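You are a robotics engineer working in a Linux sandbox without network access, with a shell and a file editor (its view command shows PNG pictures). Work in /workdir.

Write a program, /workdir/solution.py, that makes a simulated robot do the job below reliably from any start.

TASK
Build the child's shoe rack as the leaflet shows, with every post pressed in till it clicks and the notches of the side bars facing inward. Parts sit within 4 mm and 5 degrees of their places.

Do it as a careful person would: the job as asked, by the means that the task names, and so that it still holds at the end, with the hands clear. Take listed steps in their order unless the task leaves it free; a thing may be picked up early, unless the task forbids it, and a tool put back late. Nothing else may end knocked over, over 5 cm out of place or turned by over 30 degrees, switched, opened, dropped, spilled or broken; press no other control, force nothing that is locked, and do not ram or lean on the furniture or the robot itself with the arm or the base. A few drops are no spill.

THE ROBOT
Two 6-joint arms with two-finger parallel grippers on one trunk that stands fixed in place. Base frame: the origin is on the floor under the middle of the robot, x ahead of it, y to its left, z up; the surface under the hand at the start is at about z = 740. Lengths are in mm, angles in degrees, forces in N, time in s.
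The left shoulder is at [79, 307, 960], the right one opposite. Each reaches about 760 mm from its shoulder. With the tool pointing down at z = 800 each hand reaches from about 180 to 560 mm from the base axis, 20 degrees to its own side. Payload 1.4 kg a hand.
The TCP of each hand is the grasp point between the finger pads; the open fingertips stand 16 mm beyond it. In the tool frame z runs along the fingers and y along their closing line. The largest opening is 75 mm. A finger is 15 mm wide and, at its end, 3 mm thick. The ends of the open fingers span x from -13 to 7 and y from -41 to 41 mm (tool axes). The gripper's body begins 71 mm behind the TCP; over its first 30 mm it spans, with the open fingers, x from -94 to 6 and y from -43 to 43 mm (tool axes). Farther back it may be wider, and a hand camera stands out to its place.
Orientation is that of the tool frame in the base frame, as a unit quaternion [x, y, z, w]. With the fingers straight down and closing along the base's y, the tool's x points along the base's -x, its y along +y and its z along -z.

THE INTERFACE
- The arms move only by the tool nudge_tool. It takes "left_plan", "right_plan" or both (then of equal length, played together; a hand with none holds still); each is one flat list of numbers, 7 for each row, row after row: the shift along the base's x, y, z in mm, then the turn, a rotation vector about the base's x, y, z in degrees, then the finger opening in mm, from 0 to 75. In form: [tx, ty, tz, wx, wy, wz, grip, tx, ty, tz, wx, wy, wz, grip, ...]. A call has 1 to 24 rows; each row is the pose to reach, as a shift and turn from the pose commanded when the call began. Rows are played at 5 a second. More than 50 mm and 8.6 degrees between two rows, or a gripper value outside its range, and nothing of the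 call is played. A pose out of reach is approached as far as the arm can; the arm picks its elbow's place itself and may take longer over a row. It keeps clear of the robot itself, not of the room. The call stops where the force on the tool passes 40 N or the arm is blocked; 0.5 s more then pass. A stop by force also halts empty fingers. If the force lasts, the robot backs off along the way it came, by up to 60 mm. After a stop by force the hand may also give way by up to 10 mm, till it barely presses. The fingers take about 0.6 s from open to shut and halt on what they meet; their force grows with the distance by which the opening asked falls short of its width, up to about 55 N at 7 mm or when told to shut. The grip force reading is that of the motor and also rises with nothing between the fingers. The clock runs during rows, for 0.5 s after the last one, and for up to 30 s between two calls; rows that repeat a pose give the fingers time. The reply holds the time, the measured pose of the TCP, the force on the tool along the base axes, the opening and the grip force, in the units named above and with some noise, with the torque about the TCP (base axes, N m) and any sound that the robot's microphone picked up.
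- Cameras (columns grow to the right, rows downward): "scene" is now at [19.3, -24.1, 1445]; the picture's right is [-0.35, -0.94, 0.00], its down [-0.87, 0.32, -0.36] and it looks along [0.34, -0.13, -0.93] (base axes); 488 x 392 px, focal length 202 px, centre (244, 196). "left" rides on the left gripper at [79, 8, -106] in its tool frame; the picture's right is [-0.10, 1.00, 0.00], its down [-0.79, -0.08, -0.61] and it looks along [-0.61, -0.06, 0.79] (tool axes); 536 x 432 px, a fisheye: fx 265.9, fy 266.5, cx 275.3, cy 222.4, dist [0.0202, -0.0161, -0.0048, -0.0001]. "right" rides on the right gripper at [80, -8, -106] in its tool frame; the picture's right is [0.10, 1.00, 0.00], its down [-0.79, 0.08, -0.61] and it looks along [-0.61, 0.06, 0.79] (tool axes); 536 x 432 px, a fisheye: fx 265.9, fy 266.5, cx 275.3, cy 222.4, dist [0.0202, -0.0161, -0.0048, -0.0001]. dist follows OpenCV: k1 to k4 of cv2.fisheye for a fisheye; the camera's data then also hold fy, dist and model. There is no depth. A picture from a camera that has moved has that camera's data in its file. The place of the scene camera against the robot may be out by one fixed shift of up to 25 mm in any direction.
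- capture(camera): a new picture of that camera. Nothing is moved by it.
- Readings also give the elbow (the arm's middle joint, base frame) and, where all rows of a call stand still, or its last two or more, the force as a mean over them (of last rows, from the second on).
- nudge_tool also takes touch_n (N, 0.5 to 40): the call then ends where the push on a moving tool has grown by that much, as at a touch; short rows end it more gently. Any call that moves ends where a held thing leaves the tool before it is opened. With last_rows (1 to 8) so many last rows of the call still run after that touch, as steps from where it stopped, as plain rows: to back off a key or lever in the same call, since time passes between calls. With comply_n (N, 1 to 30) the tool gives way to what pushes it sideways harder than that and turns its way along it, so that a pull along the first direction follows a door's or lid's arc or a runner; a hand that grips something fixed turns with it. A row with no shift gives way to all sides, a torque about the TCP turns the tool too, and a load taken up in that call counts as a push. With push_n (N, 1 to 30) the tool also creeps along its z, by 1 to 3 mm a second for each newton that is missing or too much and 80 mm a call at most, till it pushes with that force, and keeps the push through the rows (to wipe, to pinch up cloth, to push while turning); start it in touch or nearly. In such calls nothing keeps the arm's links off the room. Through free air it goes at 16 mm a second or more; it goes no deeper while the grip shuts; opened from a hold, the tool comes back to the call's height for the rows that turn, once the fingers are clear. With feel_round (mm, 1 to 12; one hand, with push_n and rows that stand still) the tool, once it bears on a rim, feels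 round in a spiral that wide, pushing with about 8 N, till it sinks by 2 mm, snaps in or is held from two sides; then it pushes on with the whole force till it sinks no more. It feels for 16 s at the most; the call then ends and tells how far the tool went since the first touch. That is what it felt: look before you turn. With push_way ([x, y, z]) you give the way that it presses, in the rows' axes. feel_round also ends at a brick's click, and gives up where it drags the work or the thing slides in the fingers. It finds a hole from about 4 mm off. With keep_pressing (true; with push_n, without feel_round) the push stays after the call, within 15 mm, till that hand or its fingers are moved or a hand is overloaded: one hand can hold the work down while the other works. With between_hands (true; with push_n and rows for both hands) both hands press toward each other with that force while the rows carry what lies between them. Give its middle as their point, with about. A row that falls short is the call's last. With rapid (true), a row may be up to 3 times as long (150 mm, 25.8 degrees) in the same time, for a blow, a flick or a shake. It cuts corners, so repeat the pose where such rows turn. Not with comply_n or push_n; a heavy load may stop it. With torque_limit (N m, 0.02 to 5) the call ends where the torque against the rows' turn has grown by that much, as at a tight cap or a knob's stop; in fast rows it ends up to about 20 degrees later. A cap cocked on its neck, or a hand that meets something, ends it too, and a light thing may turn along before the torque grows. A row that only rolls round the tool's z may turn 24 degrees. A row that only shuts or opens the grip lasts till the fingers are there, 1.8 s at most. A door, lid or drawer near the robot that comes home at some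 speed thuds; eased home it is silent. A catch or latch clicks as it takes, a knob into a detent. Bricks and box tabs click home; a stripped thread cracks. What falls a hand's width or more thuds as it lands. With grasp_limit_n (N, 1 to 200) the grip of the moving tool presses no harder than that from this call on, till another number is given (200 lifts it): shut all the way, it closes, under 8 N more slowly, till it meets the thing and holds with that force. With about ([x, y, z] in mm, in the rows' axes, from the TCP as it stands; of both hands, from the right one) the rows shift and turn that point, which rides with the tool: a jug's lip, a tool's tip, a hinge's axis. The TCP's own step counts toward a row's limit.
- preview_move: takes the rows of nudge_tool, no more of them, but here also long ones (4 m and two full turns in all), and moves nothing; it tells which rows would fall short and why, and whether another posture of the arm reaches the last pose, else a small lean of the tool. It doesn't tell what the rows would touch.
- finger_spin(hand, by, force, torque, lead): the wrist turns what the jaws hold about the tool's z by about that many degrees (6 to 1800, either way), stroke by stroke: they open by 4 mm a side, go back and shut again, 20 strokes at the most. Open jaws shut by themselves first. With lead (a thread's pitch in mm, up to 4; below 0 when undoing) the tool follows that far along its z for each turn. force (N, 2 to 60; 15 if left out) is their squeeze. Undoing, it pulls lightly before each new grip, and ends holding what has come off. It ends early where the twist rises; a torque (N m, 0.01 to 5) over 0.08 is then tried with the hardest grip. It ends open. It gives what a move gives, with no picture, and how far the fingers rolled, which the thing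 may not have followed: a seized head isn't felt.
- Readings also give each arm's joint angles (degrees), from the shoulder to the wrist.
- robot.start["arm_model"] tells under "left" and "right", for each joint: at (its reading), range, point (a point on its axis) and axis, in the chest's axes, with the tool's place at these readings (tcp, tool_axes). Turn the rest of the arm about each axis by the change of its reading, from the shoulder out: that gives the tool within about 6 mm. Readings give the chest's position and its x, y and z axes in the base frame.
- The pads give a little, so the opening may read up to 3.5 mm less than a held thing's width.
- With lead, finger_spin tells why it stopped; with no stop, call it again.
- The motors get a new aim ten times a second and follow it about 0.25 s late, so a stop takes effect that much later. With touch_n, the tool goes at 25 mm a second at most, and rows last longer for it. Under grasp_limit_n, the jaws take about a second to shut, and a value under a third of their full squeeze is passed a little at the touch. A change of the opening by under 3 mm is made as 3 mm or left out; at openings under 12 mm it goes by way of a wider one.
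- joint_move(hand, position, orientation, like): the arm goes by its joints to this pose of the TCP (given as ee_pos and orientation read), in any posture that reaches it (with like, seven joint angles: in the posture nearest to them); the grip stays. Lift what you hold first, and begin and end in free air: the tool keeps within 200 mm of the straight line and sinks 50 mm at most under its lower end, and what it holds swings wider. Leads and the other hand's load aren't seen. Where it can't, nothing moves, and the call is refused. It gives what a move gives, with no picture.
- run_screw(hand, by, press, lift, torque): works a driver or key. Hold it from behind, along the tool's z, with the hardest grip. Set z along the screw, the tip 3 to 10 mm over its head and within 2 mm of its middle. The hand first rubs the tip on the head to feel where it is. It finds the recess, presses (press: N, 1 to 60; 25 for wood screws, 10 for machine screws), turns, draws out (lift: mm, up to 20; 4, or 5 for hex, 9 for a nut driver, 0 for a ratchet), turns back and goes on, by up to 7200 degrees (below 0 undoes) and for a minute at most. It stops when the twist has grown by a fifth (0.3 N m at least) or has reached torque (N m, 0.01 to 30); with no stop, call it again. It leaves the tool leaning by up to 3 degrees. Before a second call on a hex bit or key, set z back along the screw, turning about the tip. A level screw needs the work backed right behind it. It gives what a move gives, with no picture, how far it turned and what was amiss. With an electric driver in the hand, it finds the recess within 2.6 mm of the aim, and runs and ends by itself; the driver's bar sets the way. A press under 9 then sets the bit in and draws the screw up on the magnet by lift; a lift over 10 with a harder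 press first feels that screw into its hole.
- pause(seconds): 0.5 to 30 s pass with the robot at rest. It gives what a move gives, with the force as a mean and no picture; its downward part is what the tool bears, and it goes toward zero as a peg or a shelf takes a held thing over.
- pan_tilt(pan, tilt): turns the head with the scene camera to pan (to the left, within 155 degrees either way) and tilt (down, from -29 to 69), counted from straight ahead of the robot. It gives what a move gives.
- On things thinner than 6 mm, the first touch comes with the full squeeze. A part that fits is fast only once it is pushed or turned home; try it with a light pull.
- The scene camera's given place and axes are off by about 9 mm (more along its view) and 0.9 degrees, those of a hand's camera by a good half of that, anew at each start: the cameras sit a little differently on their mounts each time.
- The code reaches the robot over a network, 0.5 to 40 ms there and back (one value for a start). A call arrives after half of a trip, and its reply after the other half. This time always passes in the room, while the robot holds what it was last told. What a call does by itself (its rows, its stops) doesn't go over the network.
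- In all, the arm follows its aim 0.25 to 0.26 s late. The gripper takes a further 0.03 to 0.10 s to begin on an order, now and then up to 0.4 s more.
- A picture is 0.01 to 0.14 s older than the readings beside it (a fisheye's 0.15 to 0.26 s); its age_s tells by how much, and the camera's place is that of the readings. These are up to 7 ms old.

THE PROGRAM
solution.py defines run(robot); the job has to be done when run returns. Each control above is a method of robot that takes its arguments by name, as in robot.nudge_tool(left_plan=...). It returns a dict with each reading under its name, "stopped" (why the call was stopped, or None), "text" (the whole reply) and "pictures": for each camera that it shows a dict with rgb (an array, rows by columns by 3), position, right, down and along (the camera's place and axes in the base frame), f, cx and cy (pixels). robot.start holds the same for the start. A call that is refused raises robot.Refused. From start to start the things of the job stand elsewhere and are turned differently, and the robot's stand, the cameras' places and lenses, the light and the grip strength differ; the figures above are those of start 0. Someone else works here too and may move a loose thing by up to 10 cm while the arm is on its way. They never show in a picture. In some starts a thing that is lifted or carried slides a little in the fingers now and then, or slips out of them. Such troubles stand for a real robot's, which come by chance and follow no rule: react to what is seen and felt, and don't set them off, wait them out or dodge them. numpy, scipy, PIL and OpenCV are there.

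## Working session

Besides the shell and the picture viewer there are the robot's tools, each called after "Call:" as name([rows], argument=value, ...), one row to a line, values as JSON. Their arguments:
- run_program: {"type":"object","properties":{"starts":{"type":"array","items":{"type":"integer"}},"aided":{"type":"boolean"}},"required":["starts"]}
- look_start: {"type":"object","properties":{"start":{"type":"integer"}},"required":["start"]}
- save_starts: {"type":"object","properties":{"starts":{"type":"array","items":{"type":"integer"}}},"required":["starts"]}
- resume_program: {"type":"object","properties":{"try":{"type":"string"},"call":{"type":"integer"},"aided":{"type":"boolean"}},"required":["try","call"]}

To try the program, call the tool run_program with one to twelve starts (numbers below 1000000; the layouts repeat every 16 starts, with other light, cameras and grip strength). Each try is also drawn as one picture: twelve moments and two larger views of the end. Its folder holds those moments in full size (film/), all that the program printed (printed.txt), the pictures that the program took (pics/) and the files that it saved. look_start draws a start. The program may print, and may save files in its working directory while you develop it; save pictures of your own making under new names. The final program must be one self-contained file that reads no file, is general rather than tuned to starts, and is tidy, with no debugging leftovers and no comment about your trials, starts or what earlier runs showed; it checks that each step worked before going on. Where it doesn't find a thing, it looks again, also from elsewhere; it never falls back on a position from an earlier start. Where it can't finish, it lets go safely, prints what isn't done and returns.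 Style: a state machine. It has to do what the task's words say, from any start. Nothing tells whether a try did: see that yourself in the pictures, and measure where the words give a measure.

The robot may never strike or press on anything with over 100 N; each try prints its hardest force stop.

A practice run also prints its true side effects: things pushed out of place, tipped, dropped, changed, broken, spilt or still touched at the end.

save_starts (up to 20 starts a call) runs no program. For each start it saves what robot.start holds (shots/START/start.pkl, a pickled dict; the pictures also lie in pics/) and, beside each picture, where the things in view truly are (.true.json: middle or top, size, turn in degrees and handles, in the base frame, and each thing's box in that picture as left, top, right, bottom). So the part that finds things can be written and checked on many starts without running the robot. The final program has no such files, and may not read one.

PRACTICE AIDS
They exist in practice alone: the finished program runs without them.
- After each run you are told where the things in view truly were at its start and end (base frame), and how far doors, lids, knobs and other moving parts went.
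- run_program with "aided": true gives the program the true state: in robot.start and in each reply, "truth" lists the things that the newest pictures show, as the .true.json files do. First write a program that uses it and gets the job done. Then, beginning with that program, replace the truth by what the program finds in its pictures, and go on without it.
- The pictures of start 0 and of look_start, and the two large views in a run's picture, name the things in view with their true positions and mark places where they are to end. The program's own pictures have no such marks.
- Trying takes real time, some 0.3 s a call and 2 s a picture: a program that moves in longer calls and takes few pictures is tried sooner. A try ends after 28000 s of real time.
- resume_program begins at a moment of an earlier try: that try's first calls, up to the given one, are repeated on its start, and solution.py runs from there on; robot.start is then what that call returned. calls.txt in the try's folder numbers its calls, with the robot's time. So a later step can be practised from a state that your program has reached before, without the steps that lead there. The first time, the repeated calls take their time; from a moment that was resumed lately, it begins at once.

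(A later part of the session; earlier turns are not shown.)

View /workdir/v/a.png

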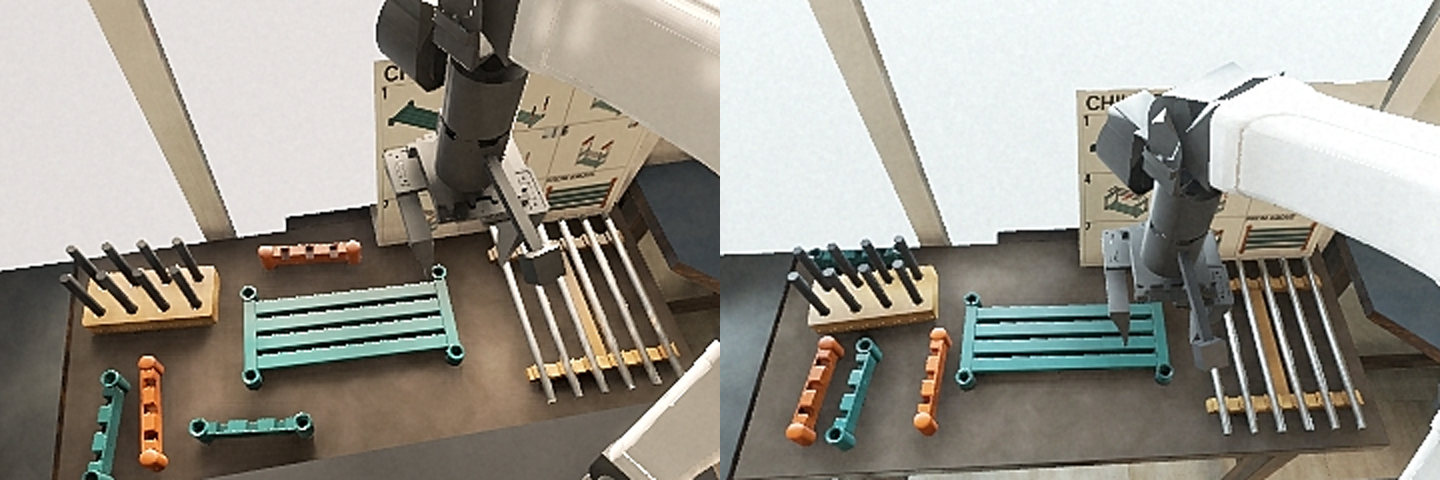

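```bash
cd /workdir/dev; cat > e9.py <<'EOF'
from ed import sub
sub('src/a_geometry.py','from scipy.sparse.csgraph','from scipy.optimize import linear_sum_assignment\nfrom scipy.sparse.csgraph')
sub('src/g_plan.py',
('    def relays(self','    def seatings('),'''    def relays(self, part, grasps, value, wanted, spots):
        """Lowers the value of each grasp where another hand or a spot on the table helps.

        Returns the first moves of these ways, and the cost of going on from each spot.
        Of the awkward grasps, only the wanted ones are followed up on the table.
        """
        moves, onward, price = {}, np.zeros(0), np.array([g.cost for g in grasps])
        stations, apart = self.stations(part.kind), self.apart(part.kind, grasps)
        air = {hand: self.options(hand, part, grasps, stations, "meet") for hand in HANDS}
        used = {hand: np.flatnonzero(wanted[hand] | (price < 1)) for hand in HANDS}
        table = {hand: self.options(hand, part, [grasps[g] for g in used[hand]], spots, "pick") for hand in HANDS if len(spots)}
        for _, hand in itertools.product(range(2), HANDS):
            other = OTHER[hand]
            total = air[hand][0][:, :, None] + apart + (air[other][0] + price + value[other])[:, None] + self.RELAY["hand_over"]
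            for g in np.flatnonzero(total.min((0, 2)) < value[hand]):
                s, k = np.unravel_index(total[:, g].argmin(), total[:, g].shape)
                T, value[hand][g] = air[hand][1][s, g], total[s, g, k]
                place = T @ inv(grasps[g].pose)
                partner = Move(0, "meet", other, part, place, air[other][1][s, k], grasps[k].opening + 10)
                moves[hand, g] = Move(total[s, g, k], "hand_over", hand, part, place, T, grasps[g].opening + 10, partner)
            if table:
                onward = np.min([(table[h][0] + (price + value[h])[used[h]]).min(1) for h in HANDS], 0)
                total = table[hand][0] + onward[:, None] + self.RELAY["set_down"]
                for g, costs, tools in zip(used[hand], total.T, table[hand][1].swapaxes(0, 1)):
                    s = costs.argmin()
                    if costs[s] < value[hand][g]:
                        value[hand][g] = costs[s]
                        moves[hand, g] = Move(costs[s], "set_down", hand, part, spots[s], tools[s], grasps[g].opening)
        return moves, onward

''',
('    def pick(self','    @staticmethod\n    def present_grasp'),'''    def pick(self, parts, seats, surcharges=None):
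        """Shares the parts out among the seats: pairs of a seat and the move that takes up its part, the cheapest first."""
        grasps = GRASPS[parts[0].kind]
        price = np.array([g.cost for g in grasps])
        picks = {hand: [self.options(hand, part, grasps, [part.pose], "pick") for part in parts] for hand in HANDS}
        costs = np.array([[cost[0] + price for cost, _ in picks[hand]] for hand in HANDS])
        costs += 0 if surcharges is None else surcharges[:, None]
        wanted = dict(zip(HANDS, np.isfinite(costs).any(1)))
        values = [self.seatings(parts[0], grasps, seat)[0] for seat in seats]
        for with_help in (False, True):
            for value in values if with_help else ():
                self.relays(parts[0], grasps, value, wanted, self.spots(parts[0]))
            totals = np.array([[costs[h] + value[hand] for h, hand in enumerate(HANDS)] for value in values])
            plans = []
            for s, p in zip(*linear_sum_assignment(totals.min((1, 3)).clip(max=100))):
                h, g = np.unravel_index(totals[s, :, p].argmin(), totals[s, :, p].shape)
                T = picks[HANDS[h]][p][1][0, g]
                plans.append((seats[s], Move(totals[s, h, p, g], "pick", HANDS[h], parts[p], parts[p].pose, T, grasps[g].opening)))
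            if max(move.cost for _, move in plans) < self.CHEAP:
                break
        return sorted(plans, key=lambda plan: plan[1].cost)

    def carry(self, part, seat):
        """The best next move for a held part."""
        grasps = [self.present_grasp(part)] + GRASPS[part.kind]
        value, moves = self.seatings(part, grasps, seat)
        if value[part.hand][0] > self.CHEAP:
            wanted = {hand: np.arange(len(grasps)) < (hand == part.hand) for hand in HANDS}
            moves.update(self.relays(part, grasps, value, wanted, self.spots(part))[0])
        return moves[part.hand, 0]

''',
('    def in_the_way(','    def lookout('),'''    def standing_aside(self, posts, bars):
        """For each loose post, a surcharge unless it is among those that most keep a hand from one of the bars."""
        gaps = np.full(len(posts), 20.0)
        for bar in bars:
            with self.room.foreseen((), (POST,)):
                move = self.easiest(bar, "pick")
            if self.easiest(bar, "pick").cost > move.cost + 3:
                q = self.belief.kin[move.hand].inverse(np.array([shifted(move.tool, rise * UP) for rise in (0, 25, HOVER)]))
                body = self.room.body(move.hand, q, move.opening).reshape(-1, 4)
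                gaps = np.minimum(gaps, [ball_gaps(moved_balls(post.pose, POST.balls), body) for post in posts])
        return np.minimum((gaps - gaps.min()) / 2, 10)

    def stow(self, bar, seat, future):
        """The next move toward standing a bar where it is easy to bring to its seat in the future."""
        grasps, moves = GRASPS[bar.kind], [Move(np.inf, "set_down", bar.hand, bar, None, None, 0)]
        with self.room.foreseen(future[0], ()):
            spots = self.spots(bar)
        with self.room.foreseen(*future):
            onward = self.relays(bar, grasps, self.seatings(bar, grasps, seat)[0], dict.fromkeys(HANDS, False), spots)[1]
        if bar.hand:
            holds = [(self.present_grasp(bar), moves[0]._replace(cost=0))]
        else:
            holds = sorted(self.holds(bar, "pick"), key=lambda hold: hold[1].cost)[:12]
        for grasp, move in holds if len(spots) else ():
            cost, T = self.options(move.hand, bar, [grasp], spots, "pick")
            total = move.cost + self.RELAY["set_down"] + cost[:, 0] + onward
            s = total.argmin()
            move = move._replace(place=spots[s], tool=T[s, 0], opening=grasp.opening) if bar.hand else move
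            moves.append(move._replace(cost=total[s]))
        return min(moves, key=lambda move: move.cost)

''',
('    def easiest(','    def standing_aside('),'''    def holds(self, part, purpose):
        """Each grasp of a part where it is, for each hand, with the move that takes it."""
        grasps = GRASPS[part.kind]
        for hand in HANDS:
            cost, T = self.options(hand, part, grasps, [part.pose], purpose)
            for g, grasp in enumerate(grasps):
                yield grasp, Move(cost[0, g] + grasp.cost, purpose, hand, part, part.pose, T[0, g], grasp.opening)

    def easiest(self, part, purpose):
        return min((move for _, move in self.holds(part, purpose)), key=lambda move: move.cost)

''',
'''    RELAY = {"hand_over": 3.0, "set_down": 4.0}
''','''    RELAY, CHEAP = {"hand_over": 3.0, "set_down": 4.0}, 4.5
''',
'''        """Poses on the table with free room round them."""
''','''        """Poses for a bar on the table, with free room round them; rods would roll away."""
        if part.kind.round:
            return []
''')
sub('src/h_job.py',
('    def rescue(self','    # The states.'),'''    def rescue(self):
        """A seat and a move that takes up its bar ahead of its turn, or None.

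        A bar is moved if the growing rack would put it out of reach, or if, once its posts are in,
        it would have to be set down and taken anew.
        """
        for kind in BARS:
            bars, (seats, future) = self.loose(kind), self.future_of(kind)
            due = future[0] == self.steps[self.steps.index(seats) - 1]
            with self.room.foreseen(*future):
                later = [self.planner.easiest(bar, "pick").cost for bar in bars if future[0]]
            urgent = [bar for bar, cost in zip(bars, later) if self.stowed.count(bar) < 3
                      and (due or cost > self.planner.easiest(bar, "pick").cost + 5)]
            with self.room.foreseen(*future):
                plans = self.planner.pick(bars, seats) if urgent else ()
            for seat, plan in plans:
                if plan.part in urgent and plan.cost > self.planner.CHEAP:
                    move = self.planner.stow(plan.part, seat, future)
                    if move.cost < plan.cost + (1.5 if due else -3):
                        self.stowed.append(plan.part)
                        return seat, move
        return None

''',
('        self.move = self.rescue()','        if np.isinf(self.move.cost):\n            if any'),'''        self.aim, self.move = self.rescue() or (None, None)
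        if self.move:
            return "pick"
        parts = self.loose(self.seat.kind)
        if not parts:
            return "search"
        surcharges = self.planner.standing_aside(parts, self.loose(MIDDLE_BAR)) if self.seat.kind is POST else None
        self.seat, self.move = self.planner.pick(parts, seats if self.seat.kind in BARS else seats[:1], surcharges)[0]
''',
'''self.planner.stow(part, part.hand, self.planner.present_grasp(part), *self.future_of(part.kind))''',
'''self.planner.stow(part, self.aim, self.future_of(part.kind)[1])''',
'''self.seat, self.move, self.stowed = self.steps[0][0], None, []''','''self.seat, self.move, self.aim, self.stowed = self.steps[0][0], None, None, []''')
sub('src/h_job.py','self.aim, self.move = self.rescue()','self.later_seat, self.move = self.rescue()','stow(part, self.aim,','stow(part, self.later_seat,','self.move, self.aim, self.stowed','self.move, self.later_seat, self.stowed')
sub('src/e_room.py',
'''        raised = kin.inverse(shifted(np.array([T] * count), rise.T[..., None] * (UP + pull.T[..., None] * back)))
''','''        aside = random.normal(0, 1, (count, 2, 3)) * [1, 1, 0] * random.uniform(0, 90, (count, 2, 1))
        raised = kin.inverse(shifted(np.array([T] * count), rise.T[..., None] * (UP + pull.T[..., None] * back) + aside))
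''')
sub('src/d_sight.py',
('        light = sample(view.signal("bright"), self.from_above(view, 0, xs, ys)[0])','        window = step'),
'''        uv, P = self.from_above(view, 0, xs, ys)
        light, mask, back = sample(view.signal("bright"), uv), np.ones_like(view.open), inv(self.belief.camera(view.name))
        for thing in self.belief.known():
            view.cover(mask, apply(back @ thing.pose, thing.kind.shape.points), 2)
        light[~view.shows(P, mask)] = np.quantile(light[xs < x + 140], 0.3)
''',
'''        strip = light[(xs > leaflet + 5) & (xs < leaflet + 35)][:, ys < y + 100]
        return np.array([window, leaflet, step(np.median(strip, 0)[::-1], ys[ys < y + 100][::-1])])''',
'''        strip = light[(xs > leaflet + 5) & (xs < window - 15)][:, ys < y + 100]
        return np.array([window, leaflet, step(np.quantile(strip, 0.6, axis=0)[::-1], ys[ys < y + 100][::-1])])''')
EOF
python e9.py; cat layouts.py | head -60; python - <<'EOF'
import pickle
L=pickle.load(open('layouts.pkl','rb'))
for n in range(16): L[n]['wall'][2]=L[n]['holder'][1,3]+295
pickle.dump(L,open('layouts.pkl','wb'))
EOF
```

```text
from common import *
def layout(s):
    T={}
    for c in('scene','left','right'):
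        for t in json.load(open(f'/workdir/shots/{s}/pics/000_{c}.true.json'))['things']: T[t['name'],tuple(t['centre'])]=t
    T=list(T.values()); g=lambda n:[t for t in T if t['name']==n]
    out={}
    sh=g('bottom shelf')[0]; out['shelf']=at(*sh['centre'][:2],TABLE)@turn('z',sh['yaw']%180)
    P=np.array([t['centre'][:2] for t in g('rack post')]); R=np.array([t['centre'] for t in g('rack rail')])
    st=pickle.load(open(f'/workdir/shots/{s}/start.pkl','rb')); b=Belief(st); sg=Sight(b)
    for h in HANDS: b.moved(h,np.array(st[h+'_joint angles'])[JOINTS]*DEG,np.zeros(6),75)
    v=sg.view('scene',st['pictures']['scene']); best=(1e9,)
    S=np.array([x[:2,3] for x in STORES[BLOCK][1]])
    for a in np.arange(0,180,1.):
        H0=S@turn('z',a)[:2,:2].T
        for k in range(8):
            c=P[0]-H0[k]; H=H0+c; i=norm(P[:,None]-H).argmin(1); c=c+(P-H[i]).mean(0); H=H0+c; e=norm(P-H[i]).max()+1e-3*abs(c[1]-sh['centre'][1])
            if e<best[0]: best=(e,at(*c,TABLE)@turn('z',a),H,i)
    _,B,H,i=best
    out['block']=B; on=R[R[:,2]>750]; out['holder']=at(on[0,0],on[:,1].max()-100,TABLE)
    out['loose rails']=[at(*t['centre'])@turn('z',t['yaw'])@turn('y',90) for t in g('rack rail') if t['centre'][2]<750]
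    for k,n in(('middle','middle side bar'),('top','top side bar')): out[k]=[at(*t['centre'][:2],TABLE)@turn('z',t['yaw']) for t in g(n)]
    b.shelf.pose=out['shelf']; out['wall']=sg.back_of_table(v)
    print(s,len(P),'%.0f'%norm(P-H[i]).max(),len(R),len(out['middle']),len(out['top']),out['wall']-[on[0,0],on[0,0],sh['centre'][1]],out['holder'][:2,3],B[:2,3],np.ptp(on[:,1]))
    out['wall'][:2]=on[0,0]+np.array([235,170])
    return out
pickle.dump([layout(s) for s in range(16)],open('layouts.pkl','wb'))
```

```bash
cd /workdir/dev; python - <<'EOF'
from ed import sub
sub('src/d_sight.py','''        for thing in self.belief.known():
            view.cover(mask, apply(back @ thing.pose, thing.kind.shape.points), 2)
''','''        for bar in (t for t in self.belief.known() if t.kind in BARS):
            view.cover(mask, apply(back @ bar.pose, bar.kind.shape.points), 2)
''')
EOF
cat > t53.py <<'EOF'
from t32 import *
for n in range(16):
    job=setup(n); b=job.belief; v=job.sight.view('scene',job.robot.start['pictures']['scene']); job.sight.follow_all(v,[b.shelf]+b.of(*BARS))
    print(n,job.sight.back_of_table(v)-LAY[n]['holder'][[0,0,1],3])
for f in sorted(glob.glob('/workdir/runs/01[234]*/pics/*scene.png')):
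    if '/000_' in f: continue
    n=int(f.split('start')[1].split('/')[0]); p=json.load(open(f[:-4]+'.json')); p['rgb']=cv2.imread(f)[:,:,::-1]
    job=setup(n); b=job.belief
    for h in HANDS: b.moved(h,b.kin[h].inverse(Job.PARKS[h]),np.zeros(6),75)
    v=job.sight.view('scene',p); job.sight.follow_all(v,[b.shelf]+b.of(*BARS)); print(f,job.sight.back_of_table(v)-LAY[n]['holder'][[0,0,1],3])
EOF
python t53.py; export OMP_NUM_THREADS=1; (timeout 550 python fake.py 3 1 14 10 > f0.txt 2>&1 &  sleep 2; timeout 550 python fake.py 3 8 3 6 > f1.txt 2>&1; wait); ./fs.sh
```

```text
0 [229.03 161.53 286.28]
1 [228.14 168.14  80.11]
2 [229.89 164.89 279.74]
      1 L1 62s calls 267 pics 115 rows 2504 worst (1, 'pick', 'upper middle rail', 'right') Mpl1 fl0 Mpl2 fl0 Tpl7 sl Tpl12 sl Tpl1 fl0 Tpr2 fr0 Rpl8 fl2 Rpr7 fr3 Rpr7 fr3
     11 right middle bar, choose: no hand can bring a middle bar there
      1 Not done: right middle bar
      1 L14 23s calls 76 pics 30 rows 711 worst (7, 'pick', 'left middle bar', 'left') Mpl1 fl0
      1 L10 79s calls 281 pics 119 rows 2730 worst (1, 'pick', 'upper far left post', 'right') Mpr1 fr0 Mpl2 fl0 Tpl7 sl Tpr23 sr Tpl7 sl Ppl7 hl fr0 Tpl2 fl0 Tpr6 fr0 Rpr5 fr1 Rpr5 fr1
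      1 L8 100s calls 295 pics 121 rows 2854 worst (1, 'pick', 'upper middle rail', 'right') Mpl6 sl Tpl20 sl Mpl3 fl0 Mpl4 fl0 Tpl7 sl Ppl7 hl fr0 Tpl2 fl0 Tpl8 sl Tpr2 fr0 Rpr7 fr3 Rpr6 fr3 Rpr6 fr2
      1 right top bar, set_down: the left arm finds no free way
      1 L3 98s calls 274 pics 119 rows 2595 worst (1, 'pick', 'right top bar', 'left') Mpl6 sl Ppr6 fr1 Mpl1 fl0 Mpr1 fr0 Ppl7 hl fr0 Ppl7 hl fr0 Tpl5 fl0 Tpl20 sl sl Tpr7 fr0 Rpr7 fr3 Rpr6 fr2 Rpr6 fr1
      1 L6 64s calls 285 pics 126 rows 2660 worst (0, 'pick', 'upper near rail', 'right') Ppl7 hl fr1 Mpl2 fl0 Mpl3 fl1 Rpr5 fr4 Rpr5 fr3 Tpl7 sl Tpl7 sl Ppl10 hl fr2 Tpl2 fl0 Tpr5 fr0 Rpr11 fr7 Rpr9 fr7 Rpr8 fr4Traceback (most recent call last):
  File "/workdir/dev/t53.py", line 4, in <module>
    print(n,job.sight.back_of_table(v)-LAY[n]['holder'][[0,0,1],3])
            ~~~~~~~~~~~~~~~~~~~~~~~^^^
  File "/workdir/dev/lib.py", line 1144, in back_of_table
    return np.array([window, leaflet, step(np.quantile(strip, 0.6, axis=0)[::-1], ys[ys < y + 100][::-1])])
                                           ~~~~~~~~~~~^^^^^^^^^^^^^^^^^^^^
    return _quantile_unchecked(
        a, q, axis, out, overwrite_input, method, keepdims, weights)
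    return _ureduce(a,
                    func=_quantile_ureduce_func,
    ...<5 lines>...
                    overwrite_input=overwrite_input,
                    method=method)
    r = func(a, **kwargs)
    result = _quantile(arr,
                       quantiles=q,
    ...<2 lines>...
                       out=out,
                       weights=wgt)
    slices_having_nans = np.isnan(arr[-1, ...])
                                  ~~~^^^^^^^^^
IndexError: index -1 is out of bounds for axis 0 with size 0
```

```bash
cd /workdir/dev; python - <<'EOF'
from ed import sub
sub('src/d_sight.py',('        leaflet = step(np.quantile(light[:, ys < y - 100]','    def find_fingers'),
'''        strip = light[(xs > window - LEAFLET_LEAN) & (xs < window - 15)][:, ys < y + 130]
        return np.array([window, step(np.quantile(strip, 0.6, axis=0)[::-1], ys[ys < y + 130][::-1])])

''',
'"""Where the window begins, where the leaflet stands before it, and how far to the left the leaflet goes."""',
'"""Where the window begins, and how far to the left the leaflet goes that leans against it."""',
'''        xs, ys = np.arange(x + 90, x + 340, 2.5),''','''        xs, ys = np.arange(x + 60, x + 340, 2.5),''',
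'''window = step(np.quantile(light[:, ys > y + 150], 0.4, axis=1), xs)''','''window = step(np.quantile(light[xs > x + 120][:, ys > y + 150], 0.4, axis=1), xs[xs > x + 120])''')
sub('src/b_shapes.py','BEVEL = 1.3\n','BEVEL = 1.3\nLEAFLET_LEAN, LEAFLET_HEIGHT = 65.0, 260.0\n')
sub('src/e_room.py','self.window, self.leaflet, self.leaflet_end = 560.0, 500.0, 0.0','self.window, self.leaflet_end = 560.0, 0.0',
'self.leaflet + height * (self.window - self.leaflet) / 260 - x','self.window - LEAFLET_LEAN * (1 - height / LEAFLET_HEIGHT) - x')
sub('src/h_job.py','room.window, room.leaflet, room.leaflet_end = self.sight.back_of_table(overview) - np.array([15, 15, -15])','room.window, room.leaflet_end = self.sight.back_of_table(overview) + [-15, 15]',
'room.window, room.leaflet, room.leaflet_end = self.sight.back_of_table(overview) - np.array([3, 3, -8])','room.window, room.leaflet_end = self.sight.back_of_table(overview) + [-2, 8]')
sub('dev/fake.py',"lambda v:L['wall']","lambda v:L['wall'][[0,2]]")
sub('dev/t32.py',"r.window,r.leaflet,r.leaflet_end=L['wall']","r.window,r.leaflet_end=L['wall'][[0,2]]")
EOF
sed -i 's/\[\[0,0,1\],3\]/[[0,1],3]/' t53.py; python t53.py
cat > t54.py <<'EOF'
from t32 import *
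job=setup(14); b=job.belief; pl=job.planner; posts=b.of(POST); bar=b.of(MIDDLE_BAR)[0]
for k in range(5):
    posts=job.loose(POST); s=pl.standing_aside(posts,[bar]); print([(p.pose[:2,3].round().tolist(),round(x,1),round(pl.easiest(p,'pick').cost,1)) for p,x in zip(posts,s)],pl.easiest(bar,'pick').cost)
    seat,m=pl.pick(posts,[job.steps[0][k%4]],s)[0]; print(' takes',m.part.pose[:2,3],m.cost); b.lose(m.part)
EOF
python t54.py
```

```text
0 [229.03 286.28]
1 [228.14  82.61]
2 [229.89 279.74]
3 [251.26 285.99]
4 [227.36 284.72]
5 [224.87 287.37]
6 [227.67  -4.58]
7 [226.87 326.12]
8 [227.62   1.38]
9 [235.99 303.86]
10 [233.73 297.25]
11 [244.07 307.78]
12 [237.44 468.66]
13 [228.38 185.92]
14 [264.44 296.56]
15 [240.74 304.84]
/workdir/runs/012_start0/pics/003_scene.png [231.54 286.32]
/workdir/runs/012_start14/pics/004_scene.png [263.99 296.78]
/workdir/runs/012_start3/pics/004_scene.png [251.44 288.38]
/workdir/runs/012_start9/pics/004_scene.png [236.17 301.04]
/workdir/runs/014_start4/pics/003_scene.png [227.72 287.08]
[([546.0, 406.0], np.float64(0.0), np.float64(0.2)), ([551.0, 356.0], np.float64(0.0), np.float64(0.2)), ([556.0, 306.0], np.float64(0.0), np.float64(0.2)), ([561.0, 257.0], np.float64(0.0), np.float64(0.2)), ([496.0, 401.0], np.float64(0.0), np.float64(0.1)), ([501.0, 351.0], np.float64(0.0), np.float64(0.1)), ([506.0, 301.0], np.float64(0.0), np.float64(0.1)), ([511.0, 251.0], np.float64(0.0), np.float64(0.1))] inf
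 takes [501.01 350.9 ] 0.5854545410886309
[([546.0, 406.0], np.float64(0.0), np.float64(0.2)), ([551.0, 356.0], np.float64(0.0), np.float64(0.2)), ([556.0, 306.0], np.float64(0.0), np.float64(0.2)), ([561.0, 257.0], np.float64(0.0), np.float64(0.2)), ([496.0, 401.0], np.float64(0.0), np.float64(0.1)), ([506.0, 301.0], np.float64(0.0), np.float64(0.1)), ([511.0, 251.0], np.float64(0.0), np.float64(0.1))] inf
 takes [506.24 301.17] 4.087035096097955
[([546.0, 406.0], np.float64(0.0), np.float64(0.2)), ([551.0, 356.0], np.float64(0.0), np.float64(0.2)), ([556.0, 306.0], np.float64(0.0), np.float64(0.2)), ([561.0, 257.0], np.float64(0.0), np.float64(0.2)), ([496.0, 401.0], np.float64(0.0), np.float64(0.1)), ([511.0, 251.0], np.float64(0.0), np.float64(0.1))] inf
 takes [495.78 400.63] 0.26932068139312687
[([546.0, 406.0], np.float64(0.0), np.float64(0.2)), ([551.0, 356.0], np.float64(0.0), np.float64(0.2)), ([556.0, 306.0], np.float64(0.0), np.float64(0.2)), ([561.0, 257.0], np.float64(0.0), np.float64(0.2)), ([511.0, 251.0], np.float64(0.0), np.float64(0.1))] inf
 takes [511.46 251.45] 0.9140056361814501
[([546.0, 406.0], np.float64(0.0), np.float64(0.2)), ([551.0, 356.0], np.float64(0.0), np.float64(0.2)), ([556.0, 306.0], np.float64(0.0), np.float64(0.2)), ([561.0, 257.0], np.float64(0.0), np.float64(0.2))] inf
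 takes [550.74 356.13] 0.6509105052554767
```

```bash
cd /workdir/dev; python - <<'EOF'
from ed import sub
sub('src/g_plan.py','46 if roll else 38, cost','46 if abs(roll) > 45 else 38, cost','(0, tilt, side * roll, 6, roll / 5) for tilt in (0, 25)','(0, tilt, side * roll, 9, roll / 6) for tilt in (0, 20)')
sub('src/d_sight.py',('        light, mask, back = sample','    def find_fingers'),
'''        mask, back = np.ones_like(view.open), inv(self.belief.camera(view.name))
        for thing in self.belief.known():
            view.cover(mask, apply(back @ thing.pose, thing.kind.shape.points), 1)
        light = np.ma.masked_array(sample(view.signal("bright"), uv), ~view.shows(P, mask))
        window = step(light[:, ys > y + 150].T, xs)
        strip = light[(xs > window - LEAFLET_LEAN) & (xs < window - 15)]
        return np.array([window, step(strip[:, ys < y + 130][:, ::-1], ys[ys < y + 130][::-1])])

''',
'''        def step(profile, places):
            rise = gaussian_filter1d(profile, 2.0, order=1)
''','''        def step(lines, places):
            profile = np.ma.median(lines, 0)
            rise = gaussian_filter1d(profile.filled(profile.min()), 2.0, order=1)
''','np.arange(x + 60, x + 340, 2.5)','np.arange(x + 110, x + 340, 2.5)')
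EOF
python t53.py; python t54.py | sed 's/np.float64//g'
```

```text
0 [231.53 286.28]
1 [228.14  80.11]
2 [229.89 277.24]
3 [223.76 285.99]
4 [224.86 282.22]
5 [224.87 287.37]
6 [225.17  -4.58]
7 [229.37 326.12]
8 [232.62 298.88]
9 [235.99 303.86]
10 [233.73 297.25]
11 [244.07 307.78]
12 [237.44 471.16]
13 [225.88 200.92]
14 [239.44 294.06]
15 [240.74 304.84]
/workdir/runs/012_start0/pics/003_scene.png [231.54 283.82]
/workdir/runs/012_start14/pics/004_scene.png [238.99 296.78]
/workdir/runs/012_start3/pics/004_scene.png [223.94 288.38]
/workdir/runs/012_start9/pics/004_scene.png [236.17 303.54]
/workdir/runs/014_start4/pics/003_scene.png [225.22 287.08]
[([546.0, 406.0], (0.0), (0.2)), ([551.0, 356.0], (5.3), (0.2)), ([556.0, 306.0], (10.0), (0.2)), ([561.0, 257.0], (8.4), (0.2)), ([496.0, 401.0], (10.0), (0.1)), ([501.0, 351.0], (10.0), (0.1)), ([506.0, 301.0], (10.0), (0.1)), ([511.0, 251.0], (10.0), (0.1))] inf
 takes [545.51 405.85] 0.6536185995156478
[([551.0, 356.0], (0.0), (0.2)), ([556.0, 306.0], (8.0), (0.2)), ([561.0, 257.0], (3.1), (0.2)), ([496.0, 401.0], (10.0), (0.1)), ([501.0, 351.0], (10.0), (0.1)), ([506.0, 301.0], (10.0), (0.1)), ([511.0, 251.0], (10.0), (0.1))] inf
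 takes [550.74 356.13] 4.2811955766247785
[([556.0, 306.0], (4.9), (0.2)), ([561.0, 257.0], (0.0), (0.2)), ([496.0, 401.0], (10.0), (0.1)), ([501.0, 351.0], (10.0), (0.1)), ([506.0, 301.0], (10.0), (0.1)), ([511.0, 251.0], (10.0), (0.1))] inf
 takes [561.19 256.67] 0.3531434287242904
[([556.0, 306.0], (0.0), (0.2)), ([496.0, 401.0], (6.2), (0.1)), ([501.0, 351.0], (10.0), (0.1)), ([506.0, 301.0], (10.0), (0.1)), ([511.0, 251.0], (10.0), (0.1))] inf
 takes [555.96 306.4 ] 0.9717512842463933
[([496.0, 401.0], (0.0), (0.1)), ([501.0, 351.0], (4.9), (0.1)), ([506.0, 301.0], (5.7), (0.1)), ([511.0, 251.0], (5.7), (0.1))] 11.234430587700473
 takes [495.78 400.63] 0.5898792623996917
```

```bash
cd /workdir/dev; python - <<'EOF'
from ed import sub
sub('src/h_job.py','self.part, self.clicks, self.presses, self.troubles = None, 0, 0, 0','self.part, self.clicks, self.presses, self.relays, self.troubles = None, 0, 0, 0, 0',
'''            raise Trouble(f"the {part.kind.name} is held so that it can't be fitted")
''','''            raise Trouble(f"the {part.kind.name} is held so that it can't be fitted")
        self.seat.relays += self.move.action != "fit"
        if self.seat.relays > 6:
            self.seat.relays -= 3
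            raise Trouble(f"the {part.kind.name} is passed on again and again")
''')
EOF
cd ..; ./mk.sh; cd dev; python -c "import common"; export OMP_NUM_THREADS=1; nohup nice python fake.py 0 0 1 2 3 4 5 6 7 8 9 10 11 12 13 14 15 > f0.txt 2>&1 &
sleep 3; : > /workdir/dev/f1.txt
```

```text
(no output)
```

Call:
run_program(starts=[1], aided=true)

```text
start 1: the program ran to its end; ended at 837 s after 507 calls; force stops 0; side effects: none; picture: runs/018_start1/film.png
truly, at the start (base frame, mm): bottom shelf middle [392.0, 93.0, 753.0], turned -88.0 degrees; middle side bar middle [281.0, 538.0, 760.0], turned 18.0 degrees; middle side bar middle [299.0, 392.0, 760.0], turned 92.0 degrees; rack rail middle [371.0, -144.0, 758.0], turned -1.0 degrees; rack rail middle [370.0, -184.0, 758.0], turned -1.0 degrees; rack rail middle [369.0, -224.0, 758.0], turned -1.0 degrees; top side bar middle [379.0, 509.0, 759.0], turned 178.0 degrees; top side bar middle [320.0, 292.0, 759.0], turned 90.0 degrees; rack rail middle [369.0, -264.0, 758.0], turned -1.0 degrees; rack rail middle [368.0, -304.0, 758.0], turned -1.0 degrees; rack rail middle [368.0, -344.0, 758.0], turned -1.0 degrees; rack post middle [486.0, 472.0, 807.0], turned -102.0 degrees; rack post middle [475.0, 423.0, 807.0], turned -102.0 degrees; rack post middle [465.0, 374.0, 807.0], turned -102.0 degrees; rack post middle [454.0, 325.0, 807.0], turned -102.0 degrees; rack post middle [535.0, 461.0, 807.0], turned -102.0 degrees
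truly, at the end (base frame, mm): bottom shelf middle [479.0, 104.0, 753.0], turned -120.0 degrees; middle side bar middle [557.0, 238.0, 868.0], turned -121.0 degrees; middle side bar middle [401.0, -30.0, 868.0], turned 60.0 degrees; rack rail middle [514.0, 85.0, 874.0], turned 60.0 degrees; rack rail middle [479.0, 105.0, 874.0], turned 60.0 degrees; rack rail middle [445.0, 126.0, 874.0], turned -120.0 degrees; top side bar middle [379.0, 509.0, 759.0], turned 178.0 degrees; top side bar middle [321.0, 275.0, 759.0], turned -18.0 degrees; rack rail middle [369.0, -269.0, 758.0], turned 0.0 degrees; rack rail middle [369.0, -309.0, 758.0], turned 0.0 degrees; rack rail middle [369.0, -349.0, 758.0], turned 0.0 degrees; rack post middle [339.0, 7.0, 807.0], turned 164.0 degrees; rack post middle [463.0, -66.0, 807.0], turned 164.0 degrees; rack post middle [296.0, -59.0, 748.0], turned 129.0 degrees; rack post middle [535.0, 462.0, 807.0], turned -102.0 degrees; rack post middle [524.0, 413.0, 807.0], turned -102.0 degrees
lower far right post, fit: the post doesn't go in
lower far right post, fit: the post or the shelf has moved
lower far right post: stopped in row 6 (left hand): the arm was blocked; the commanded pose is now the measured one
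lower far right post, press: the post is not where it was
lower far right post, fit: the post or the shelf has moved
lower near rail, secure: the rail has not sunk into its place
upper far left post, choose: no hand can bring a post there
upper far left post, choose: no hand can bring a post there
upper far left post, choose: no hand can bring a post there
upper far left post, choose: no hand can bring a post there
upper far left post, choose: no hand can bring a post there
upper far left post, choose: no hand can bring a post there
upper far left post, choose: no hand can bring a post there
upper far left post, choose: no hand can bring a post there
upper far left post, choose: no hand can bring a post there
upper far left post, choose: no hand can bring a post there
upper far left post, choose: no hand can bring a post there
Not done: upper far left post, upper far right post, upper near left post, upper near right post, left top bar, right top bar, upper far rail, upper middle rail, upper near rail
calls 507 real 1925 {'preview_move': 142, 'preview_move n': 93, 'nudge_tool': 1412, 'nudge_tool n': 291, 'capture': 213, 'capture n': 123}
```

```bash
cd /workdir; grep -n "lower far right post" runs/018_start1/trace.txt | head -3; awk '/choose: lower far left post/{c++} c>=2' runs/018_start1/trace.txt | cut -c1-250 | sed -e 's/known 21.*|/|/' | sed -n 1,125p
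```

```text
73:#74 pick: lower far right post ('left', 1.0, array([464.6, 366.5, 846.1]), array([ 0.5,  0.1, -0.9]))
79:#80 carry: lower far right post 
80:#80 fit: lower far right post ('left', 0.8, array([459.2, -67.6, 844.7]), array([ 0.5,  0. , -0.9]))
#51 choose: lower far left post 
#51 pick: lower far left post ('left', 0.3, array([452.4, 321.5, 846.3]), array([ 0.5,  0. , -0.9]))
      #53 t=80 left 20 rows [452.8 324.7 898.9] F [-0.2  0.   1.5] w 35.6 
    look #54 left 0.2s | shelf [ 0.  -3.1 -0.4]; post [ 3.8 -3.2  0.4]
      #55 t=83 left 9 rows [449.7 326.6 842.7] F [-0.1 -0.2  1.7] w 35.6 
      #56 t=84 left 2 rows [450.3 327.2 842.9] F [-0.3 -0.6  2.7] w 14.8 
      #57 t=86 left 6 rows [449.7 326.9 899.4] F [ 0.4 -1.2 -3.4] w 14.8 
#57 carry: lower far left post 
#57 fit: lower far left post ('left', 0.3, array([457.6, 245.1, 844.1]), array([ 0.5,  0.1, -0.9]))
      #59 t=88 left 11 rows [457.6 250.  885.7] F [ 0.8 -0.1  2.5] w 14.8 
    look #60 left 0.3s | shelf [-1.  -3.9 -0.4]; post [ 3.3 -4.2  0.2]
       misfit [ -4.   -0.5 -43.6] unsure 1.13
      #62 t=93 right 17 rows [403.7 101.2 831.1] F [-6.9 -2.6  0.2] w 75.0 the right forearm leant on something, up to 5 N
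    look #63 right 0.3s | shelf [-1.4 -5.3 -0.5]; post [ 1.6 -5.4  0.2]
       misfit [ -2.4  -1.  -43.8] unsure 0.46
      #64 t=96 left 8 rows [456.9 250.2 863.8] F [ 0.9 -1.2  1.5] w 14.8 
       hovered [  0.3   0.2 -22.4]
    look #65 right 0.3s | shelf [-1.3 -5.6 -0.5]; post [ 1.1 -6.2  0.2]
       misfit [  1.2   0.2 -21.9] unsure 0.59
      #66 t=98 left 8 rows [458.1 251.  865.5] F [ 0.6 -1.2  2.1] w 14.8 
      #67 t=100 left 8 rows [457.6 251.5 865. ] F [ 0.2 -0.1  2.5] w 14.8 
      #68 t=102 left 8 rows [458.6 250.5 865.3] F [ 0.5 -0.6  2.7] w 14.8 
      #69 t=105 left 8 rows [457.5 251.2 864.9] F [ 0.3 -0.4  2.6] w 14.8 
       hovered [  0.2  -1.2 -23.1]
      #70 t=106 left 7 rows [456.6 251.1 843.4] F [-0.6 -0.6  4.3] w 14.8 
#70 secure: lower far left post 
     press 16
      #71 t=108 left 6 rows [452.5 251.2 839.3] F [-0.5  0.2 19.5] w 14.8 heard: snap
      #72 t=110 left 4 rows [456.4 249.5 842.8] F [-2.3  0.9  3.5] w 14.8 
      #73 t=111 left 2 rows [456.1 248.7 843. ] F [-0.2  0.2 -0.9] w 35.8 
      #74 t=112 left 6 rows [455.  251.  897.1] F [ 0.1  0.3 -2.9] w 35.8 
#74 choose: lower far left post 
#74 pick: lower far right post ('left', 1.0, array([464.6, 366.5, 846.1]), array([ 0.5,  0.1, -0.9]))
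      #76 t=116 left 14 rows [461.4 373.4 898.3] F [ 0.1 -1.4  2. ] w 35.8 
    look #77 left 0.2s | shelf [-1.5 -5.4 -0.5]; post [ 4.6 -5.6  0.1]
      #78 t=119 left 8 rows [461.6 374.3 844.2] F [ 0.1 -1.2  2.4] w 35.8 
      #79 t=120 left 2 rows [461.6 374.5 843.9] F [-0.8 -1.1  4. ] w 14.8 
      #80 t=122 left 7 rows [462.4 374.5 899.8] F [ 0.3 -0.9 -2.4] w 14.8 
#80 carry: lower far right post 
#80 fit: lower far right post ('left', 0.8, array([459.2, -67.6, 844.7]), array([ 0.5,  0. , -0.9]))
      #82 t=127 right 24 rows [ 379.  -410.1 1005.1] F [ 3.8 -1.1  2.1] w 75.0 
      #84 t=129 right 6 rows [ 311.8 -464.2 1021.2] F [ 3.7 -1.4  2.7] w 75.0 
      #86 t=135 left 24 rows [465.1 -59.2 884.8] F [ 6.6 -7.7  0.1] w 14.8 
      #87 t=136 left 2 rows [467.1 -60.4 887. ] F [ 6.5 -7.3  1.1] w 14.8 
    look #88 left 0.3s | shelf [-1.2 -2.9 -0.5]; post [-1.4 -4.8  6.8]
       misfit [ -5.4   3.4 -47.7] unsure 1.25
      #90 t=142 right 24 rows [ 471.3 -183.5  846.1] F [-1.1 -0.6  1.9] w 75.0 
    look #91 right 0.4s | shelf [-1.3 -3.5 -0.6]; post [-6.4 -5.7  9.7]
       misfit [ -2.6   2.6 -50.7] unsure 0.54
      #92 t=145 left 8 rows [470.4 -56.1 863.8] F [ 5.7 -5.3  0.8] w 14.8 
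       hovered [ -0.3  -0.1 -26.2]
    look #93 right 0.6s | shelf [-1.2 -3.6 -0.6]; post [-7.  -5.4  8.7]
       misfit [  0.9  -0.1 -25.7] unsure 0.70
      #94 t=148 left 8 rows [472.5 -56.2 864.7] F [ 4.1 -5.1  0.3] w 14.8 
       hovered [ -0.8  -0.2 -26.6]
      #95 t=150 left 8 rows [472.2 -56.6 846.2] F [ 1.8 -4.  11.7] w 14.8 
      #96 t=152 left 4 rows [473.1 -55.8 864.5] F [ 1.9 -2.8 -3.1] w 14.8 
    look #97 left 0.3s | shelf [-1.6 -4.5 -8.6]; post [-8.2 -6.1  5.3]
       misfit [  2.1  -0.3 -22.2] unsure 2.00
      #98 t=154 left 8 rows [477.7 -58.  852.7] F [ 7.4 -6.8 -1.8] w 14.8 
      #99 t=156 left 8 rows [476.5 -58.9 865.6] F [ 5.2 -7.1 -0.8] w 14.8 
      #100 t=158 left 8 rows [475.6 -57.  863.8] F [ 5.9 -6.6 -1.8] w 14.8 
      #101 t=160 left 8 rows [478.7 -55.  873.1] F [ 6.1 -5.3  1.3] w 14.8 
       hovered [ -3.5  -0.9 -31.7]
    look #102 right 0.4s | shelf [-10.6  -1.7  -0.5]; post [-8.8 -5.8  6.1]
       misfit [ -4.2  -0.9 -32. ] unsure 1.42
      #103 t=163 left 8 rows [473.3 -51.9 867.1] F [ 3.3 -4.   0.3] w 14.8 
      #104 t=165 left 8 rows [474.5 -52.8 866.2] F [ 4.6 -4.7  0.6] w 14.8 
      #105 t=167 left 8 rows [478.3 -57.5 866.9] F [ 6.2 -5.3  1.1] w 14.8 
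      #106 t=170 left 8 rows [475.3 -55.7 866.4] F [ 5.1 -5.1  1. ] w 14.8 
       hovered [  1.1   0.3 -25.4]
      #107 t=172 left 8 rows [477.4 -58.7 846.5] F [ 2.6 -3.5 11.5] w 14.8 
      #108 t=173 left 3 rows [477.7 -58.5 853.6] F [-2.1  2.4 -0.1] w 14.8 
    look #109 left 0.2s | shelf [-2.1 -3.8 -0.5]; post [-6.8 -5.4  9. ]
       misfit [ -1.2  -1.  -16.8] unsure 2.06
      #111 t=176 left 10 rows [479.3 -61.2 861.1] F [ 5.9 -5.5  0.7] w 14.8 
       hovered [ -0.8  -0.8 -22.2]
    look #112 right 0.4s | shelf [-1.8 -3.8 -0.5]; post [-7.9 -4.9  8.5]
       misfit [ -0.3  -0.8 -22.2] unsure 1.06
       hovered [ -0.3  -0.8 -22.2]
      #113 t=178 left 7 rows [478.8 -61.1 849. ] F [ 5.7 -5.1  4.8] w 14.8 
      #114 t=180 left 3 rows [478.8 -61.2 849.3] F [-6.1  5.7 -2.7] w 14.8 
    look #115 left 0.2s | shelf [-1.3 -3.8 -1.5]; post [-7.7 -5.5  8.5]
       misfit [ -1.1  -0.5 -12.2] unsure 2.06
  TROUBLE the post doesn't go in
#115 recover: lower far right post 
      #116 t=181 left 3 rows [478.8 -60.9 862.9] F [-6.   5.7 -3.2] w 14.8 
#116 choose: lower far right post 
#116 carry: lower far right post 
#116 fit: lower far right post ('left', 3.0, array([471.8, -71.7, 837. ]), array([ 0.3, -0.3, -0.9]))
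      #118 t=185 left 17 rows [474.8 -59.3 877.4] F [ 7.3 -6.8  1. ] w 14.8 
    look #119 left 0.2s | shelf [-78.3 -17.7  -0.5]; post [-7.   0.7  7.7]
       misfit [  2.4  -6.  -36.4] unsure 5.89
      #121 t=188 right 9 rows [ 318.7 -101.2  820.1] F [ 4.2  0.1 -2. ] w 75.0 
    look #122 right 0.6s | shelf [-77.6 -18.   -0.5]; post [-1.8 -5.4 -0.5]
       misfit [ -1.7  -1.8 -28.3] unsure 8.00
      #124 t=192 right 8 rows [ 385.2 -215.   816.1] F [-3.3  0.8  1.2] w 75.0 
    look #125 right 0.5s | shelf [-22.  -46.6   0.1]; post [-2.  -5.2 -1.9]
       misfit [-34.9 -44.5 -27.1] unsure 1.30
  TROUBLE the post or the shelf has moved
#125 recover: lower far right post 
#125 choose: lower far right post 
#125 carry: lower far right post 
#125 fit: lower far right post ('left', 2.1, array([ 433.3, -108.8,  845.9]), array([ 0.3, -0.3, -0.9]))
      #127 t=196 right 16 rows [ 310.5 -469.9 1021.2] F [ 0.6 -0.1 -1.9] w 75.0 
      #128 t=198 left 9 rows [ 438.1 -105.5  892.2] F [ 6.3 -7.6  1.7] w 14.8 
    look #129 left 0.4s | shelf [-22.1 -46.7   0.1]; post [-4.8 -3.4 -0.5]
       misfit [  4.1   2.8 -41.4] unsure 2.32
      #131 t=204 right 17 rows [ 330.4 -152.5  860.3] F [ 3.   0.5 -1.3] w 75.0 
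    look #132 right 0.4s | shelf [-22.8 -45.3   0.2]; post [-3.9 -5.4 -2.1]
       misfit [  1.8   5.8 -40.9] unsure 1.43
      #134 t=206 right 6 rows [ 397.7 -212.2  868.2] F [-3.3  1.6  0.8] w 75.0 
    look #135 right 0.6s | shelf [-23.  -45.2   0.2]; post [-4.4 -6.3 -1.8]
       misfit [  2.    5.8 -41.2] unsure 1.42
      #137 t=209 right 6 rows [ 448.1 -212.9  855. ] F [-3.9  2.   0.8] w 75.0 
    look #138 right 0.5s | shelf [-19.4 -42.   -0. ]; post [-5.2 -6.6 
       misfit [  5.7   9.4 -42.5] unsure 1.11
      #139 t=212 left 8 rows [443.  -93.3 872.2] F [ 5.6 -4.4  0.9] w 14.8 
      #140 t=214 left 8 rows [442. -93. 873.] F [ 5.6 -6.4  1. ] w 14.8 
      #141 t=216 left 8 rows [442.7 -93.9 873.1] F [ 5.7 -7.1  0.3] w 14.8 
       hovered [ -0.3  -0.7 -23.1]
    look #142 right 0.5s | shelf [-15.  -42.9   0.1]; post [-4.6 -6.8 
       misfit [  5.6  -2.1 -22.9] unsure 2.26
      #143 t=219 left 9 rows [450.  -98.2 878.8] F [ 4.9 -6.4  1.8] w 14.8 
      #144 t=221 left 8 rows [448.9 -94.1 870.4] F [ 7.1 -6.3 -0.2] w 14.8 
```

```bash
cd /workdir/dev; ./fs.sh | cut -c1-250
```

```text
      1 L0 53s calls 267 pics 115 rows 2552 worst (1, 'pick', 'right top bar', 'left') Mpr5 fr2 Mpl6 fl3 Tpl7 sl Tpl2 fl1 Tpl11 sl Tpr2 fr0 Rpr5 fr1 Rpr5 fr1
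      1 L1 54s calls 278 pics 118 rows 2613 worst (1, 'pick', 'upper near rail', 'right') Mpl6 sl Mpl1 fl0 Mpl2 fl0 Tpl10 sl Tpl10 sl Tpl2 fl0 Tpr2 fr0 Rpl8 fl2 Rpr7 fr3 Rpr7 fr3
      1 L2 59s calls 290 pics 119 rows 2783 worst (2, 'pick', 'upper middle rail', 'right') Mpl6 sl Mpl6 sl Mpr1 fr0 Mpl3 fl0 Tpl10 sl Tpl7 sl Tpr1 fr0 Tpl2 fl0 Rpr5 fr3 Rpr6 fr2 Rpr5 fr2
      1 L3 48s calls 272 pics 117 rows 2633 worst (1, 'pick', 'upper near rail', 'right') Ppr6 fr1 Mpr3 fr0 Mpl3 fl0 Ppl7 hl fr0 Ppl7 hl fr0 Tpr5 fr0 Tpl15 sl Tpl2 fl1 Rpr7 fr3 Rpr6 fr2 Rpr6 fr1
      1 L4 60s calls 273 pics 119 rows 2529 worst (1, 'pick', 'upper middle rail', 'right') Ppl7 hl fr0 Mpl5 fl1 Mpl6 sl Mpl1 fl0 Tpl7 sl Ppl7 hl fr0 Tpl2 fl0 Tpr2 fr0 Rpr7 fr3 Rpr7 fr3 Rpr6 fr2
      1 L5 61s calls 286 pics 120 rows 2747 worst (-1, 'pick', 'right top bar', 'right') Mpl7 sl Mpl10 sl Tpl8 sl Mpl1 fl0 Mpr2 fr0 Tpl9 sl Ppr5 fr0 Tpl3 fl0 Tpr3 fr0 Rpr5 fr1
      1 L6 55s calls 277 pics 122 rows 2602 worst (1, 'pick', 'upper far rail', 'right') Mpl8 sl Ppl7 hl fr1 Mpl1 fl0 Mpr1 fr0 Rpr5 fr4 Rpr5 fr3 Tpl7 sl Ppl10 hl fr2 Tpl1 fl0 Tpr3 fr0 Rpr11 fr7 Rpr9 fr7 Rpr8 fr4
      1 L7 62s calls 285 pics 121 rows 2734 worst (-1, 'pick', 'right top bar', 'right') Mpl7 sl Mpl9 sl Ppl6 fl5 Mpl1 fl0 Mpr2 fr0 Tpl7 sl Tpl9 sl Ppl7 hl fr1 Tpl2 fl0 Tpr2 fr0 Rpr7 fr4 Rpr6 fr3 Rpr10 fr4
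      1 L8 65s calls 280 pics 119 rows 2633 worst (0, 'pick', 'upper near rail', 'right') Mpl6 sl Tpl18 sl Mpl1 fl0 Mpr1 fr0 Tpl7 sl Ppl7 hl fr0 Tpl1 fl0 Tpr2 fr0 Rpr7 fr3 Rpr6 fr3 Rpr6 fr2
      1 upper far rail, fit: the right arm finds no free way
      1 L9 73s calls 294 pics 125 rows 2705 worst (0, 'pick', 'upper far rail', 'right') Mpl9 sl Ppl7 hl fr1 Mpl2 fl1 Mpr4 fr0 Tpl12 sl Tpl7 sl Ppl8 hl fr1 Ppl5 fl4 Tpr2 fr0 Tpl2 fl0 Rpr6 fr4 fr7 Rpr5 fr4 Rpr5 fr3
      1 L10 57s calls 276 pics 119 rows 2602 worst (2, 'pick', 'upper near rail', 'right') Mpl8 sl Mpr1 fr0 Mpr2 fr1 Tpl6 sl Tpr12 sr Ppl7 hl fr0 Tpr1 fr0 Tpl1 fl0 Rpr5 fr1 Rpr5 fr1
      1 L11 57s calls 279 pics 124 rows 2673 worst (1, 'pick', 'right top bar', 'right') Mpl7 sl Ppl7 hl fr1 Ppl7 hl fr0 Mpl1 fl0 Mpr1 fr0 Ppl10 hl fr2 Ppl9 hl fr0 Tpl2 fl0 Tpr5 fr0 Rpr5 fr4 Rpr5 fr4 Rpr5 fr3
      1 L12 54s calls 284 pics 119 rows 2707 worst (0, 'pick', 'upper far left post', 'left') Mpl9 sl Mpl1 fl0 Mpl2 fl0 Tpl8 sl Tpl12 sl Tpr2 fr0 Tpl2 fl0 Rpr7 fr6 Rpr6 fr2 Rpr5 fr1
      1 L13 51s calls 273 pics 119 rows 2589 worst (0, 'pick', 'right top bar', 'right') Ppl7 hl fr1 Mpl2 fl0 Mpr4 fr0 Tpl8 sl Ppl7 hl fr1 Ppl7 fl4 Tpl2 fl1 Tpr3 fr0 Rpr5 fr4 Rpr7 fr4 Rpr6 fr4
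      1 L14 46s calls 261 pics 115 rows 2421 worst (-1, 'pick', 'right top bar', 'right') Mpl5 fl1 Mpl19 fl0 Tpl12 sl Ppl7 hl fr1 Tpl1 fl0 Tpr5 fr0 Rpr5 fr4 Rpr7 fr3 Rpr6 fr3
      1 L15 81s calls 285 pics 119 rows 2669 worst (2, 'pick', 'right middle bar', 'right') Mpl8 sl Mpl1 fl0 Mpr2 fr0 Tpl10 sl Tpl11 sl Tpl6 sl Ppl7 fl3 Tpr1 fr0 Tpl5 fl0 Rpr5 fr3 Rpr5 fr2 Rpr5 fr1
```

```bash
cd /workdir; grep "look #\(88\|91\|93\|97\) " runs/018_start1/trace.txt | cut -c1-300; python - <<'EOF'
import cv2,numpy as np
ims=[cv2.imread(f'runs/018_start1/over/{n:03d}.jpg') for n in (88,91)]
cv2.imwrite('v/a.png',np.hstack(ims))
import pickle
for n in (60,63,88,91,93,97):
    print(n,[{k:v for k,v in t.items() if k not in('box','name')} for t in pickle.load(open(f'runs/018_start1/snaps/truth{n:03d}.pkl','rb')) if t['name']=='rack post' and t['centre'][2]>812])
EOF
```

```text
    look #88 left 0.3s known 21 po4:76/62 ra20:85/40 ra19:81/43 ra18:77/39 ra17:100/32 ra16:100/26 ra15:65/20 sh0:98/108 ra2:57/56 | shelf [-1.2 -2.9 -0.5]; post [-1.4 -4.8  6.8]
    look #91 right 0.4s known 21 sh0:94/295 po1:94/53 mi12:96/54 to14:91/102 ra19:69/58 ra20:45/74 ra18:90/29 to13:89/46 mi11:73/41 po4:58/33 po3:91/46 po9:29/38 po10:0/38 ra2:50/14 | shelf [-1.3 -3.5 -0.6]; post [-6.4 -5.7  9.7]
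    look #93 right 0.6s known 21 sh0:91/280 po1:100/63 mi12:96/53 to14:91/102 ra19:74/58 ra20:43/74 to13:100/47 mi11:78/41 ra18:65/31 po4:73/22 po3:93/45 po9:46/39 po10:0/38 ra2:43/14 | shelf [-1.2 -3.6 -0.6]; post [-7.  -5.4  8.7]
    look #97 left 0.3s known 21 sh0:78/130 po4:71/55 ra20:81/47 ra19:49/41 ra18:50/34 ra17:44/16 ra2:32/53 | shelf [-1.6 -4.5 -8.6]; post [-8.2 -6.1  5.3]
60 [{'centre': [461.0, 250.0, 850.0], 'size': [16.0, 16.0, 118.0], 'yaw': -88.0, 'tilt': 0, 'foot_top_z': [791.0, 909.0]}]
63 [{'centre': [461.0, 250.0, 850.0], 'size': [16.0, 16.0, 118.0], 'yaw': -88.0, 'tilt': 0, 'foot_top_z': [791.0, 909.0]}]
88 [{'centre': [470.0, -64.0, 847.0], 'size': [16.0, 16.0, 118.0], 'yaw': -118.0, 'tilt': 1, 'foot_top_z': [787.0, 906.0]}]
91 [{'centre': [470.0, -63.0, 847.0], 'size': [16.0, 16.0, 118.0], 'yaw': -118.0, 'tilt': 1, 'foot_top_z': [788.0, 906.0]}]
93 [{'centre': [471.0, -60.0, 823.0], 'size': [16.0, 16.0, 118.0], 'yaw': -118.0, 'tilt': 4, 'foot_top_z': [763.0, 882.0]}]
97 [{'centre': [474.0, -59.0, 823.0], 'size': [16.0, 16.0, 118.0], 'yaw': -117.0, 'tilt': 4, 'foot_top_z': [764.0, 883.0]}]
```

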